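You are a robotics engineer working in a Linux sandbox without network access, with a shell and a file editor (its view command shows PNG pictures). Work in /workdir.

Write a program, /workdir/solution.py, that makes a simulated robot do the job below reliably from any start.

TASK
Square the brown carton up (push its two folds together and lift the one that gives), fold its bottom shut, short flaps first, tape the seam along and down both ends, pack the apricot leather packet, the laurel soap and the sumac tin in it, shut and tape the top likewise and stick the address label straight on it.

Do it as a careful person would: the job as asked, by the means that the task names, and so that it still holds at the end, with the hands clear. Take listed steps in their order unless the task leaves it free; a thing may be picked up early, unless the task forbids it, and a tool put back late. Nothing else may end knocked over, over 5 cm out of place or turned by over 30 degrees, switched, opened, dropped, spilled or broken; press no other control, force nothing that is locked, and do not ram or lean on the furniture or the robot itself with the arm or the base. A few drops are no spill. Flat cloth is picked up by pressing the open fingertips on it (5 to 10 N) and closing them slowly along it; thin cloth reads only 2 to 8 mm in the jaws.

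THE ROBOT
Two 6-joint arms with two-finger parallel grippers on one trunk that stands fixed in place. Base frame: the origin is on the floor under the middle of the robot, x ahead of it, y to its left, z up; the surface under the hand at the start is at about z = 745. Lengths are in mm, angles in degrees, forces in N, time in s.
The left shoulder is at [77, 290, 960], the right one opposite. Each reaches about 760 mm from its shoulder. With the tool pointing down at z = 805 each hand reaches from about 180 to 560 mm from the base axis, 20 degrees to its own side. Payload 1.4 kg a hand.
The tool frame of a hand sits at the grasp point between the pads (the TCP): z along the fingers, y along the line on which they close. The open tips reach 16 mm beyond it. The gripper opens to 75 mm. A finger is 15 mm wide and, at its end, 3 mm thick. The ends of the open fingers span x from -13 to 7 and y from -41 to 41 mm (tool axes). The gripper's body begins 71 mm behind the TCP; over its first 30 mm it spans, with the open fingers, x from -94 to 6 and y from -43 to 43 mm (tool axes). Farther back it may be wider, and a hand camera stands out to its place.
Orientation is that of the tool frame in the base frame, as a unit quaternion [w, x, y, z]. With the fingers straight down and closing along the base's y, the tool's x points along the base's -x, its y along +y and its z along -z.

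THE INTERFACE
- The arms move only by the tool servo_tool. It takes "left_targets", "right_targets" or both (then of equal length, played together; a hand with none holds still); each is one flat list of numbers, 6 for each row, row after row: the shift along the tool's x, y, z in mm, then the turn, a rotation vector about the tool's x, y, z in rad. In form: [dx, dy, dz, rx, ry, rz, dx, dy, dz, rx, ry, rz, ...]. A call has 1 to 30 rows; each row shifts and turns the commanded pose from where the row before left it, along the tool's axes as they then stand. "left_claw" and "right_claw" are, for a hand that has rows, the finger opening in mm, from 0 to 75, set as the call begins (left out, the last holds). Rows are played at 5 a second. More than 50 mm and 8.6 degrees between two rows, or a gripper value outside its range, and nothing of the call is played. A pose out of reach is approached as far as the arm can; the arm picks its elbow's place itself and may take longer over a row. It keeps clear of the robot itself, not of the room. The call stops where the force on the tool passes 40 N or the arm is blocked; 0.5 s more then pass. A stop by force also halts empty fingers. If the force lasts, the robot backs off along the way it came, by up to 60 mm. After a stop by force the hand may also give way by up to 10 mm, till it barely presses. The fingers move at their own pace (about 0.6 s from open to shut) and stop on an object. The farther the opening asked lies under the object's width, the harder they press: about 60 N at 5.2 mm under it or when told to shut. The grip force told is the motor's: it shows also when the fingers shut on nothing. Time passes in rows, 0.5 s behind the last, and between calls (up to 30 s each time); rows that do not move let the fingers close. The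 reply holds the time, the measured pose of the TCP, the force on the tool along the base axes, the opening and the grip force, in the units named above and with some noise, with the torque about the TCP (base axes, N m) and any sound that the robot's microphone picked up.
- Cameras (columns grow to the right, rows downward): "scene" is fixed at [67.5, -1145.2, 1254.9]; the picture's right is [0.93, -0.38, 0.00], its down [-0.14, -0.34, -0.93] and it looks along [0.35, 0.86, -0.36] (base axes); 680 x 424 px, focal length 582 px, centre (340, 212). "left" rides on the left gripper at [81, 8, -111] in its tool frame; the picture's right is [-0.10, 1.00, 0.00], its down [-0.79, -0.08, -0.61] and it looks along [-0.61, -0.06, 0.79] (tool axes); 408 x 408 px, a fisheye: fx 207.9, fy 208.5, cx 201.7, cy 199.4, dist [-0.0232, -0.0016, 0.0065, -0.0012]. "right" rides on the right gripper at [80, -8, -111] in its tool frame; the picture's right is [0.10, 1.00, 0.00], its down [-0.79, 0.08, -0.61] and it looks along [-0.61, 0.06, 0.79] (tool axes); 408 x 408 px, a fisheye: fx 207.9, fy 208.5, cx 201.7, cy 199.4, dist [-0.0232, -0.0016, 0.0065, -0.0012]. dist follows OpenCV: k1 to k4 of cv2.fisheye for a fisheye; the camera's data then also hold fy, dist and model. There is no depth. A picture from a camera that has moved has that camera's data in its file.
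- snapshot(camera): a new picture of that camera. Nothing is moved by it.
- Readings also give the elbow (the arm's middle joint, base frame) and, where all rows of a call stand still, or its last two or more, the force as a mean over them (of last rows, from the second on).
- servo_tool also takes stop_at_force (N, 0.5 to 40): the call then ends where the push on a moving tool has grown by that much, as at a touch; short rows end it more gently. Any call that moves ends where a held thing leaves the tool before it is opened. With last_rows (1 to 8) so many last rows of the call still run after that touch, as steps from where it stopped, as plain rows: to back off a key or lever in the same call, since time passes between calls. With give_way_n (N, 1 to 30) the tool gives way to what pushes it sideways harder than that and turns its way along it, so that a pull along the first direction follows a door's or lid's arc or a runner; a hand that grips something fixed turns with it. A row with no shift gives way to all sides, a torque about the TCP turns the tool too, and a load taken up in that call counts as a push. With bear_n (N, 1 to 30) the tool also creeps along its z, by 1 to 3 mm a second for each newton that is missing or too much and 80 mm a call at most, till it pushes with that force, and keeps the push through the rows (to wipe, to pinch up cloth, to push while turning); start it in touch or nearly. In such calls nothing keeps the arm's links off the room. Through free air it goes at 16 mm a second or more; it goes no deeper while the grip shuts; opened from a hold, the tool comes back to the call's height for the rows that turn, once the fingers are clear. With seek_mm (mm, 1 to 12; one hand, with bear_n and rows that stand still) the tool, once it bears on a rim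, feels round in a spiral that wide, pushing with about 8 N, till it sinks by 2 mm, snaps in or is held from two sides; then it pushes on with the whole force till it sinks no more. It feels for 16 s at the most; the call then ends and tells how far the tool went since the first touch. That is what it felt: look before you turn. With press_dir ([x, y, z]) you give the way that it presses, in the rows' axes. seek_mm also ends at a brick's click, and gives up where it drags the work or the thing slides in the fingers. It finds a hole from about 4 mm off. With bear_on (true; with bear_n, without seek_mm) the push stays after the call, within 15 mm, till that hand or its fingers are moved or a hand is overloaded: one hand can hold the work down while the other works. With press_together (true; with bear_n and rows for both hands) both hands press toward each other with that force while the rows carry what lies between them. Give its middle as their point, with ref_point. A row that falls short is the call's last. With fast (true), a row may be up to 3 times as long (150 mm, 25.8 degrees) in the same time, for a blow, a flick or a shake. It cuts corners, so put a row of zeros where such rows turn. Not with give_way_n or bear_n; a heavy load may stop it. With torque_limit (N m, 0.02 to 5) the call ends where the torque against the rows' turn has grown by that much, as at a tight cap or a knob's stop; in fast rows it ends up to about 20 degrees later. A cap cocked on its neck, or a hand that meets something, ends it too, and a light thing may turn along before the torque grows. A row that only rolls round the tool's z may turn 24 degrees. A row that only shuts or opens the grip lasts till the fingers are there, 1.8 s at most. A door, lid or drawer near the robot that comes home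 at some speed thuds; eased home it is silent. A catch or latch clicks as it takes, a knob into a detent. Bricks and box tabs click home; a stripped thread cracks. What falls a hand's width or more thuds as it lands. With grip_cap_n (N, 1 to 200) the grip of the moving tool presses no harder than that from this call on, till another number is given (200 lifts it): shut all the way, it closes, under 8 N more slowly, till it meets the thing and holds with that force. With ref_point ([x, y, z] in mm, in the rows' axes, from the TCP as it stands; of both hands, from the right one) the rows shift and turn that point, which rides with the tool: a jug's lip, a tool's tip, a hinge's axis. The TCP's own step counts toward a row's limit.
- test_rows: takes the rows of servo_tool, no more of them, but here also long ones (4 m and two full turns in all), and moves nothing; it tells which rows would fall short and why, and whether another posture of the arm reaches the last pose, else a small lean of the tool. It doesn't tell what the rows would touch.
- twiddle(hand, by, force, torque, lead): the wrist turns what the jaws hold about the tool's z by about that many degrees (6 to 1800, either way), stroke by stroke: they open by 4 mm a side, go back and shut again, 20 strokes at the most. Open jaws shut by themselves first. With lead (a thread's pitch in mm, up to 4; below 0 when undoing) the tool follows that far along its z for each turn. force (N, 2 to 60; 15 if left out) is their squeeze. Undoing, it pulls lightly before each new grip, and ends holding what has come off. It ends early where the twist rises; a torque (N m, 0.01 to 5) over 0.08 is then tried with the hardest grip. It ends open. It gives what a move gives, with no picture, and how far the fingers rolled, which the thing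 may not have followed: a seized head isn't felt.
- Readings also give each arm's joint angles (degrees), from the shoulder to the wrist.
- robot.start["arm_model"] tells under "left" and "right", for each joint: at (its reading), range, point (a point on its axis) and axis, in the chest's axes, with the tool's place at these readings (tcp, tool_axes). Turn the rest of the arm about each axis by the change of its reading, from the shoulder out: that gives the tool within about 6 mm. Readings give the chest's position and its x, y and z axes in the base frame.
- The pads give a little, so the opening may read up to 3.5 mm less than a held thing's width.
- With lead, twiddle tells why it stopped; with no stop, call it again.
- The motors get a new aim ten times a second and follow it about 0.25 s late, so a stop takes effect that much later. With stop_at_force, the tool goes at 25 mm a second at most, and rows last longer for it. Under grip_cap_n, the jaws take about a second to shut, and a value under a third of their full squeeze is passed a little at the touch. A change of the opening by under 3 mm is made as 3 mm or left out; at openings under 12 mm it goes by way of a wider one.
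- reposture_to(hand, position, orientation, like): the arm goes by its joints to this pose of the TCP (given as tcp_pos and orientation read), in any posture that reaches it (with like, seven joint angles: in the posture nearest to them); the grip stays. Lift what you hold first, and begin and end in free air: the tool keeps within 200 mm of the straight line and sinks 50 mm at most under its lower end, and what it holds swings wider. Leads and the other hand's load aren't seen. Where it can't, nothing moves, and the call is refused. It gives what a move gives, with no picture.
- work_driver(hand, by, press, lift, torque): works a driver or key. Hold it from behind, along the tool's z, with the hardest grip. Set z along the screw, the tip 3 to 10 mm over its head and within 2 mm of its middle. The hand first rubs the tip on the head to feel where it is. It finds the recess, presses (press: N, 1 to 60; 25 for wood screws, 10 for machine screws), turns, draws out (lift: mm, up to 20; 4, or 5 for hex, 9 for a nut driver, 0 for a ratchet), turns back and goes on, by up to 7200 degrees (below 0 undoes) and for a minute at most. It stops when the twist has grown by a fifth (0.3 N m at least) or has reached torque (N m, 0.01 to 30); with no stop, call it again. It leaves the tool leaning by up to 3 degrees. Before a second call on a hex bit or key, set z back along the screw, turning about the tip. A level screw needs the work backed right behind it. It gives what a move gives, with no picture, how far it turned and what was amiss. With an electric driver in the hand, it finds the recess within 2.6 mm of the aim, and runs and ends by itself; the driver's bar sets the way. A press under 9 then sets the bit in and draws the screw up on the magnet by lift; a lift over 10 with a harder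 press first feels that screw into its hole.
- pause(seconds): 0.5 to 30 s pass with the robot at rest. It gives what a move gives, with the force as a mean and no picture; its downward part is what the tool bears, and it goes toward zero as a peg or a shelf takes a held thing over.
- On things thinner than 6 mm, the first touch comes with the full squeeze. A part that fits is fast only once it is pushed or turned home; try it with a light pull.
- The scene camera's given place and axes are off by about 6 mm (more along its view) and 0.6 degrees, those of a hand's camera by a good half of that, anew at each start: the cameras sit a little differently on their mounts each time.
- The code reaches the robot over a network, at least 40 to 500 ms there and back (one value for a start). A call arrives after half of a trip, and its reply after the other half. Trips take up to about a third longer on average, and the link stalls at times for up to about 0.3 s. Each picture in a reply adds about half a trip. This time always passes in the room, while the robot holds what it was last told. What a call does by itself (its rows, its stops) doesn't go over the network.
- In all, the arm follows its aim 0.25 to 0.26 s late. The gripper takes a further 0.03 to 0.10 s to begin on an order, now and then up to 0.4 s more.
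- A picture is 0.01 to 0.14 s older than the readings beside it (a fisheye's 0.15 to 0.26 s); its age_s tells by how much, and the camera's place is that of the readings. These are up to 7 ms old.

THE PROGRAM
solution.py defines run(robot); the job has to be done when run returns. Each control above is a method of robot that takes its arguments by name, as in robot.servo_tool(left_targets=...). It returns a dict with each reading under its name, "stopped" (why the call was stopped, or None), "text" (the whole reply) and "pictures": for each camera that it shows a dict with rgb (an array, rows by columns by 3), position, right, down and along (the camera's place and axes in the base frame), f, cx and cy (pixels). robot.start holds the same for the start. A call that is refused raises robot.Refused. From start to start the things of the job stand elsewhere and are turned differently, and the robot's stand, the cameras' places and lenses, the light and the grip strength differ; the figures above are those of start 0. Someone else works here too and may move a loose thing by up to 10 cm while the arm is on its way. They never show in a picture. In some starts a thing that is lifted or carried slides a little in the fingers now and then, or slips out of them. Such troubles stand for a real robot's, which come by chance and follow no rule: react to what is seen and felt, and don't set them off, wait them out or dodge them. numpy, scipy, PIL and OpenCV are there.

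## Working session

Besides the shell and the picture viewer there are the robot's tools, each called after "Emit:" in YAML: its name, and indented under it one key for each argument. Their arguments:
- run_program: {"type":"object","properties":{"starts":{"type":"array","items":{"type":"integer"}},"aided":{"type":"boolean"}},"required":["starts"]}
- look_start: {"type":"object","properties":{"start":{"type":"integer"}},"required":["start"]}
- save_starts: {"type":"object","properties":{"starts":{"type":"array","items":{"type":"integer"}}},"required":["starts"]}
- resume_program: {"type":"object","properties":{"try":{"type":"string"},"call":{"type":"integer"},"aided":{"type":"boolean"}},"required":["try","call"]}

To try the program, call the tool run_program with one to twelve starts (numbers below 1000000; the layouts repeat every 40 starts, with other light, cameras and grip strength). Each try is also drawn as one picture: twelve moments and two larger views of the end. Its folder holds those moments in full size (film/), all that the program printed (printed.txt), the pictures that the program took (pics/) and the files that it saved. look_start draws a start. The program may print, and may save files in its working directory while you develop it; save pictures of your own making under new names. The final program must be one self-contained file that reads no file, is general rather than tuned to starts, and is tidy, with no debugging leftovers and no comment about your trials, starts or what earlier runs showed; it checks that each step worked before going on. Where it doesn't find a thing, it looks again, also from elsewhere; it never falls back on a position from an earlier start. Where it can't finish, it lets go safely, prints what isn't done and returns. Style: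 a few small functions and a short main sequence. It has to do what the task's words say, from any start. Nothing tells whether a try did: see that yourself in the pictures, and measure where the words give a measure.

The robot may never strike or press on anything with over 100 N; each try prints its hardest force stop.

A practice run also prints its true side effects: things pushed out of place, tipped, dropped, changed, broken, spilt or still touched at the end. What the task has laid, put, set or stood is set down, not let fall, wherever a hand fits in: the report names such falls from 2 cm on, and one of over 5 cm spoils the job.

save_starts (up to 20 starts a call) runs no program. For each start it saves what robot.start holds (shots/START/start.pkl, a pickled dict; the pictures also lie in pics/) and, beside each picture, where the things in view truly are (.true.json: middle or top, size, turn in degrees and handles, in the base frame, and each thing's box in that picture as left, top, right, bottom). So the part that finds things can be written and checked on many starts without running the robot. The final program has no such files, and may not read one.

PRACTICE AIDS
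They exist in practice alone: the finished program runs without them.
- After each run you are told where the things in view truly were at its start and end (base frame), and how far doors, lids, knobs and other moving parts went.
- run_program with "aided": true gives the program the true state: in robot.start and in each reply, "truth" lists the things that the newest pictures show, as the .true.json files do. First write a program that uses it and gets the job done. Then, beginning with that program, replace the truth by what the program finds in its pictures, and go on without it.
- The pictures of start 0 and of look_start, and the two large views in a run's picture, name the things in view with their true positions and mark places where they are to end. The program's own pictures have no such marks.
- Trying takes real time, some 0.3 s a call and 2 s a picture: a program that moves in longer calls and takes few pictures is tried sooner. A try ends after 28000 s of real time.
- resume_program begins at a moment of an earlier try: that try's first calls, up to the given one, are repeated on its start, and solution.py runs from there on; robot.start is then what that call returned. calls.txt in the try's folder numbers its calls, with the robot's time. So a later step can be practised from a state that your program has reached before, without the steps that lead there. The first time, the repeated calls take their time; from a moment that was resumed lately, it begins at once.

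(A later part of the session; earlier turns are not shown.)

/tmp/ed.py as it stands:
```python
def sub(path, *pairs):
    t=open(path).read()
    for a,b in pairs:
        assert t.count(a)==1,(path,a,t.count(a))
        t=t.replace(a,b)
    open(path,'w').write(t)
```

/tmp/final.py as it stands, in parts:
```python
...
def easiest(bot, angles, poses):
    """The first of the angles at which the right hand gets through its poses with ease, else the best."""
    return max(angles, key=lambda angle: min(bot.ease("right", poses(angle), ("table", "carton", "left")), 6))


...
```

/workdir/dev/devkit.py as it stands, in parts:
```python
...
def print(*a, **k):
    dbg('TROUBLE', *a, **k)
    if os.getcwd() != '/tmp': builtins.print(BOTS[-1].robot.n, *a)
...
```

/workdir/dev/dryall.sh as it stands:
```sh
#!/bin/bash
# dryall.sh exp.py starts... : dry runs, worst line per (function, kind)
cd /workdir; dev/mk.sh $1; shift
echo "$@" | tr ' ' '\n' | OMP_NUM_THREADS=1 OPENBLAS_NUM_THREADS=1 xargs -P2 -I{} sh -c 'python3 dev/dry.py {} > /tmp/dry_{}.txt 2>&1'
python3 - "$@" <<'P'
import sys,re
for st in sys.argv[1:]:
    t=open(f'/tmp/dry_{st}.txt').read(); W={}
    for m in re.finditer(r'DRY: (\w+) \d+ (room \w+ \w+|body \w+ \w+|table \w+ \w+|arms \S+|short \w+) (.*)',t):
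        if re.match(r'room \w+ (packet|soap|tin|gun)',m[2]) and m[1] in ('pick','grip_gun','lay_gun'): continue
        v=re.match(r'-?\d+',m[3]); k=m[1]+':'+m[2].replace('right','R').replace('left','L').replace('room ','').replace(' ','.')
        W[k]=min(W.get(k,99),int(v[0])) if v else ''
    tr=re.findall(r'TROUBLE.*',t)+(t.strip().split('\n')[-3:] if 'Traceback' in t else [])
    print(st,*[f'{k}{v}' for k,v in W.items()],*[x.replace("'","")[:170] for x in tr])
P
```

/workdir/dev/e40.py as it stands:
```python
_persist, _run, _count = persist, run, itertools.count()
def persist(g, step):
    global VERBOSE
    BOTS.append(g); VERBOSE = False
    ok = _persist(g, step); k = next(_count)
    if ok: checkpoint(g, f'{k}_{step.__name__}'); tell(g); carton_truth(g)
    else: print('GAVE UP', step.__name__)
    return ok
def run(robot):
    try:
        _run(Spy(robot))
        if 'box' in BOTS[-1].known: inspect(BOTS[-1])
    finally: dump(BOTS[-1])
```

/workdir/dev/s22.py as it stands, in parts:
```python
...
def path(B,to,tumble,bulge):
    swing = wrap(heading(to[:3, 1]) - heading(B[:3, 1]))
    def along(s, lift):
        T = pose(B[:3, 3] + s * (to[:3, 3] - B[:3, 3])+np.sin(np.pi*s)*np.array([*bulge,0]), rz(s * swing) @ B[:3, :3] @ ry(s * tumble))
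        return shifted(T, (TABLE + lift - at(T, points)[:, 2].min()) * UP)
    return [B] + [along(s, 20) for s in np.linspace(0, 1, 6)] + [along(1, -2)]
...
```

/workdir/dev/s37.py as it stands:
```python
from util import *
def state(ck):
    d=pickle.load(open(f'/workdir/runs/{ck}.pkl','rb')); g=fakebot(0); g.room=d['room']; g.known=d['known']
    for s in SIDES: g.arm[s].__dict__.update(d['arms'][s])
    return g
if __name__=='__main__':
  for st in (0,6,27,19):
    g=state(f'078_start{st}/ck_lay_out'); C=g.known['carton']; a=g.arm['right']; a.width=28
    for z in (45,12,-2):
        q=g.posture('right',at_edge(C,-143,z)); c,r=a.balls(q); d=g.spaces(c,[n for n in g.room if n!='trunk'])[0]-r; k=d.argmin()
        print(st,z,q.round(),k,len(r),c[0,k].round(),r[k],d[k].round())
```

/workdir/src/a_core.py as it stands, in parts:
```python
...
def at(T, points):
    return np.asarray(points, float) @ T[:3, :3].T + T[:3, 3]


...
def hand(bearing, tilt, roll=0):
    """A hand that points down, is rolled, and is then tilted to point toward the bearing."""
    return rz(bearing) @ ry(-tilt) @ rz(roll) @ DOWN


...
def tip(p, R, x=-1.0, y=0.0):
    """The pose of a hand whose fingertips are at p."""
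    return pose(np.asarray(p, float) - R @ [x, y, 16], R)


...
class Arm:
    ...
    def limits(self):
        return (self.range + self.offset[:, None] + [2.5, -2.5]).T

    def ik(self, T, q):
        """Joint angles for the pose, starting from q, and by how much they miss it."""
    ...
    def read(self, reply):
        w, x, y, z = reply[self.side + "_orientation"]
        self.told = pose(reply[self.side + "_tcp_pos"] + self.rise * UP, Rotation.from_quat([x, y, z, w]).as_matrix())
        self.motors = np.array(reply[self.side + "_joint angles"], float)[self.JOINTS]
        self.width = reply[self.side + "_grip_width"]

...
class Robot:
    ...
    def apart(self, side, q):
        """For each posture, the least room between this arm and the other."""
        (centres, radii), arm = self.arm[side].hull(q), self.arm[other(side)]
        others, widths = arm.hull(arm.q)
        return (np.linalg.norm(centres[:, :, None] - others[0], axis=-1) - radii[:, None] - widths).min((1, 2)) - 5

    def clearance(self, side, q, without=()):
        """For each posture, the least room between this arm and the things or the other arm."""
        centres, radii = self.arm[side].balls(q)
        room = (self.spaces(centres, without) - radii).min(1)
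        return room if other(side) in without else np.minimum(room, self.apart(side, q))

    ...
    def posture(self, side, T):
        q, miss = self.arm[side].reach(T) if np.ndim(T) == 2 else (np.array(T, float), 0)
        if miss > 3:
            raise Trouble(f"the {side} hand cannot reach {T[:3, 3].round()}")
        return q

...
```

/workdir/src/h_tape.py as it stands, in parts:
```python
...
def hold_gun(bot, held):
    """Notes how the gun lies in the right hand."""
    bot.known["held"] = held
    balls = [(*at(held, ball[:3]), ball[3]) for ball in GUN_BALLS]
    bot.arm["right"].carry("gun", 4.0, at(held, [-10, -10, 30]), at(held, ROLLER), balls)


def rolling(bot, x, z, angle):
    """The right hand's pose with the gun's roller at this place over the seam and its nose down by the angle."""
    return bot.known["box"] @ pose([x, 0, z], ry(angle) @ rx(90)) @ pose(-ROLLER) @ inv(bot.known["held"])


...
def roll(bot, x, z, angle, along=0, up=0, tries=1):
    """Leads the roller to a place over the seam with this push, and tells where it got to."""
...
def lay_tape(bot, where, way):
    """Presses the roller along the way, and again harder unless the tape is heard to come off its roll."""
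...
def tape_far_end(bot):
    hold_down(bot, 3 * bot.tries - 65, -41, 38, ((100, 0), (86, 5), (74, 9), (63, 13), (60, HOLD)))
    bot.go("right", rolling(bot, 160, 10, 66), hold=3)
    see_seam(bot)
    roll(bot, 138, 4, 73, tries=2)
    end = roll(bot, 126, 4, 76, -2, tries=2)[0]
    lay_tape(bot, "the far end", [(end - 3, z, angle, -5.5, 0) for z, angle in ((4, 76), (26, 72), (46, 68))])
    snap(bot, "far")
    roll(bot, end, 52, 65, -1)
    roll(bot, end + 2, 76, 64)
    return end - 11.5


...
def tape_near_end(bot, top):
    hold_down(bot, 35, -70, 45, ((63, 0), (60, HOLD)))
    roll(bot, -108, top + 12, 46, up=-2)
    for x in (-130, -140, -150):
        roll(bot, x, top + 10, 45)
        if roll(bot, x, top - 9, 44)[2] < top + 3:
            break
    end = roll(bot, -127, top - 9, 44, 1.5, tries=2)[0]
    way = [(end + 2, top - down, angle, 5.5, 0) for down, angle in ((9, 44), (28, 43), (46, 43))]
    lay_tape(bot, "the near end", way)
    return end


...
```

View /workdir/v/a.png

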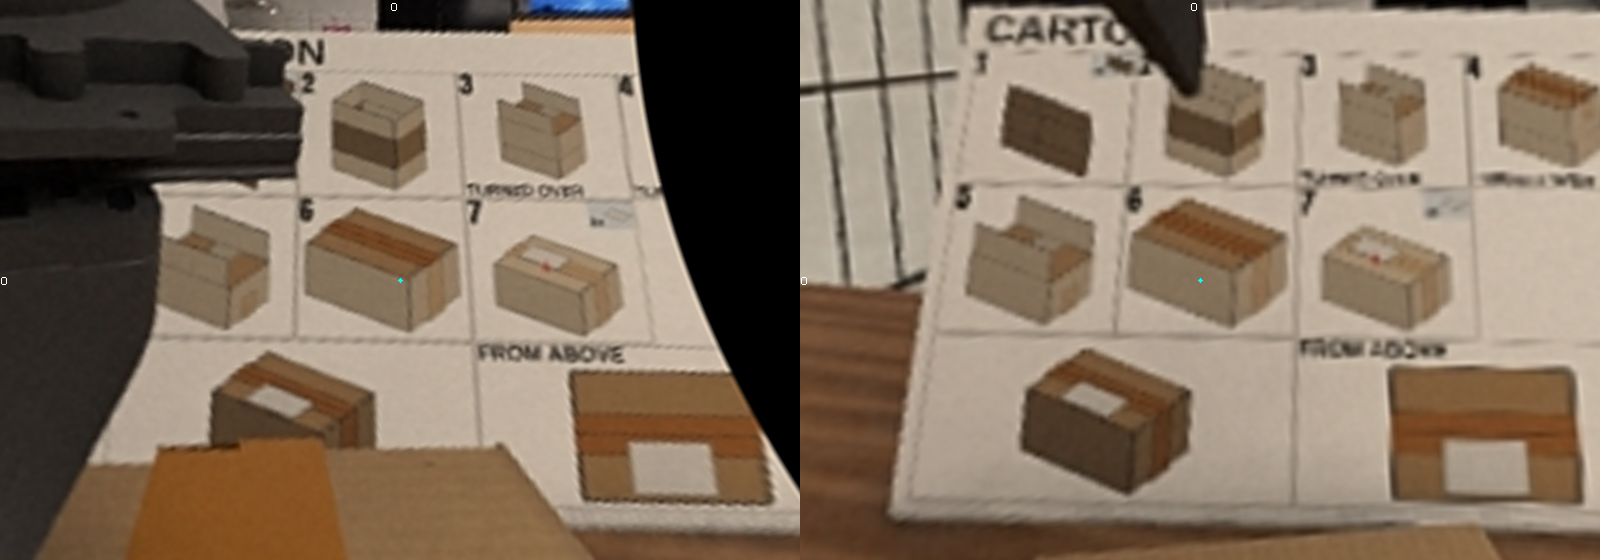

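```bash
cd /workdir; python3 - <<'P'
import re,glob,numpy as np
for d in sorted(glob.glob('/workdir/runs/08[678]_*')):
    try: L=open(d+'/dev.txt').read().split('\n')
    except: continue
    out=[];on=False;rip=False;ck=0
    for l in L:
        m=re.match(r'checkpoint (\d+)',l)
        if m: ck=int(m[1])
        m=re.match(r'^\d+ \[([^]]*)\] \[([^]]*)\] \[([^]]*)\]$',l)
        if 'heard: rip' in l: rip=True
        if m:
            r=np.array(' '.join(m.groups()).split(),float)
            if r[0]==138: on=True; rip=False
            elif on and rip: out.append(f"{'B' if ck<9 else 'T'}{r[5]:.0f}"); on=False
    print(d.split('start')[1],*out,end=' | ')
P
cd dev; cat > s42.py <<'E'
from s37 import *
for run,ck in (('087_start24','ck_9_tape'),('087_start129','ck_9_tape'),('087_start88','ck_15_tape')):
    g=state(f'{run}/{ck}'); hold_gun(g,g.known['held']); B=g.known['box']; g.arm['right'].width=22; g.arm['left'].width=75
    g.arm['left'].q=g.posture('left',tip(at(B,[-65,0,60]),B[:3,:3]@hand(-41,38),x=4))
    g.arm['right'].q=g.posture('right',rolling(g,160,10,66)); print(run,B[:3,3],g.arm['right'].limits().round())
    for x,z,al in ((138,4,73),(138,4,77),(124,4,76),(124,4,79),(124,4,82),(124,10,80)):
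        q,m=g.arm['right'].ik(rolling(g,x,z,al),g.arm['right'].q); print('  ',x,z,al,q.round(),round(m,1),g.apart('right',q).round(),g.clearance('right',q,('carton','left','gun')).round())
E
python3 s42.py
```

```text
101 | 106 B24 T26 T26 T28 T24 | 115 B24 T22 T23 T2 | 117 B25 T20 T21 T6 | 15 B25 T25 T23 T23 | 20 B3 T23 T24 | 40 B6 B25 B25 T22 T24 T22 T21 | 48 B24 T23 T6 | 52 B19 | 89 B25 T4 | 90 B26 T22 T24 T24 T23 | 91 B22 T20 T22 T23 T21 | 129 B25 T4 | 131 B27 T8 | 141 B22 T1 | 146 B26 T4 | 155 B24 | 157 B25 T3 | 17 B30 T7 | 22 B20 T1 T2 T21 T41 | 24 B24 T5 | 80 B24 T10 | 88 B22 T5 | 92 B21 T1 | 119 B39 | 195 B23 | 25 B39 | 28 B24 B24 B23 | 29 B24 | 30 B20 | 32 B22 | 34 B23 | 36 B20 | 43 B26 | 47 B19 | 62 B25 | 087_start24 [385.8 -68.8 877.1] [[-145.  -86.    5.  -85.    6. -116.]
 [ 171.  115.  173.   86.  177.  115.]]
   138 4 73 [14. 40. 54. 68. 41. 91.] 0.0 [48.] [109.]
   138 4 77 [14. 50. 36. 81. 41. 91.] 0.0 [34.] [101.]
   124 4 76 [14. 41. 51. 73. 41. 91.] 0.1 [45.] [117.]
   124 4 79 [14. 49. 38. 82. 41. 91.] 0.0 [34.] [107.]
   124 4 82 [14. 63.  9. 86. 41. 91.] 42.0 [38.] [64.]
   124 10 80 [14. 54. 26. 86. 41. 91.] 16.9 [32.] [96.]
087_start129 [385.2 -71.5 878.7] [[-146.  -85.    5.  -86.    5. -116.]
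 [ 170.  116.  173.   85.  176.  115.]]
   138 4 73 [14. 41. 52. 70. 40. 90.] 0.0 [40.] [119.]
   138 4 77 [14. 52. 32. 83. 40. 90.] 0.1 [27.] [105.]
   124 4 76 [14. 42. 49. 74. 40. 90.] 0.1 [38.] [117.]
   124 4 79 [14. 51. 34. 84. 40. 90.] 0.0 [27.] [106.]
   124 4 82 [14. 53. 29. 85. 39. 90.] 65.9 [27.] [103.]
   124 10 80 [14. 59. 17. 85. 40. 90.] 44.1 [29.] [94.]
087_start88 [433.3 -63.4 802.1] [[-144.  -86.    4.  -87.    7. -113.]
 [ 172.  115.  172.   84.  178.  118.]]
   138 4 73 [14. 58. 39. 68. 40. 88.] 0.0 [43.] [30.]
   138 4 77 [14. 74.  6. 84. 40. 89.] 13.5 [32.] [17.]
   124 4 76 [14. 60. 34. 73. 40. 88.] 0.0 [39.] [37.]
   124 4 79 [14. 75.  5. 84. 40. 89.] 11.1 [32.] [16.]
   124 4 82 [14. 75.  4. 84. 40. 89.] 25.3 [33.] [15.]
   124 10 80 [14. 74.  4. 84. 40. 89.] 17.0 [32.] [16.]
```

```bash
cd /workdir; cat > /tmp/e1.py <<'E'
import sys,re; sys.path.insert(0,'/tmp')
from ed import sub
sub('src/h_tape.py',
("""    end = roll(bot, 126, 4, 76, -2, tries=2)[0]
    lay_tape(bot, "the far end", [(end - 3, z, angle, -5.5, 0) for z, angle in ((4, 76), (26, 72), (46, 68))])
""","""    steep = easiest(bot, (78.5, 77.5, 76), lambda angle: [rolling(bot, 124, 4, angle + 1)])
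    end = roll(bot, 126, 4, steep, -2, tries=2)[0]
    way = [(end - 3, z, angle, -5.5, 0) for z, angle in ((4, steep), (13, steep), (28, 73), (46, 68))]
    lay_tape(bot, "the far end", way)
"""),
("""    roll(bot, -108, top + 12, 46, up=-2)
""","""    roll(bot, -108, top + 12, 46, up=-2)
    below = top - 13 - 2 * bot.tries
"""),
("if roll(bot, x, top - 9, 44)[2] < top + 3:","if roll(bot, x, below, 44)[2] < top:"),
("""    end = roll(bot, -127, top - 9, 44, 1.5, tries=2)[0]
    way = [(end + 2, top - down, angle, 5.5, 0) for down, angle in ((9, 44), (28, 43), (46, 43))]
""","""    end = roll(bot, -127, below, 44, 1.5, tries=2)[0]
    way = [(end + 2, z, angle, 5.5, 0) for z, angle in ((below, 44), (top - 30, 43), (top - 46, 43))]
"""))
E
python3 /tmp/e1.py; python3 dev/final.py /tmp/final.py; dev/dryall.sh dev/e39.py 25 35 29 3; grep -h " 7[678]\.\? *\] \[" /tmp/dry_25.txt | head -8; dev/go.sh dev/e40.py 10
```

```text
2258 lines
25
35
29
3
303 [126   4  76] [125.1   0.6   2.2] [-0.2 -0.2 -4.1]
304 [126   4  76] [125.4  -0.3   3.6] [-0.2 -0.1 -4.2]
305 [122.4   4.   76. ] [123.2   0.2   7.1] [-0.4 -0.1 -4.2]
306 [122.4   4.   76. ] [123.3  -0.1   4.6] [-0.4 -0.1 -4.2]
307 [122.4  13.   76. ] [121.6  -0.   11.2] [-0.2 -0.1 -4.1]
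308 [122.4  13.   76. ] [121.6   0.   12.6] [-0.2 -0.1 -4.1]
634 [126   4  76] [124.5  -0.6   0.8] [-0.3 -0.2 -3.6]
635 [126   4  76] [124.1   0.2   3.3] [-0.3 -0.3 -3.4]
DRY: grip_gun 286 room right gun -14 [ 421. -469.  769.]
DRY: lay_gun 349 room right gun -14 [ 419. -470.  766.]
DRY: grip_gun 617 room right gun -14 [ 421. -469.  769.]
DRY: lay_gun 677 room right gun -14 [ 419. -470.  766.]
TROUBLE Done.
built
```

```bash
cd /workdir; ls; ls runs | tail -15
```

```text
dev
pics
runs
shots
solution.py
src
start0
v
087_start80
087_start88
087_start92
088_start119
088_start195
088_start25
088_start28
088_start29
088_start30
088_start32
088_start34
088_start36
088_start43
088_start47
088_start62
```

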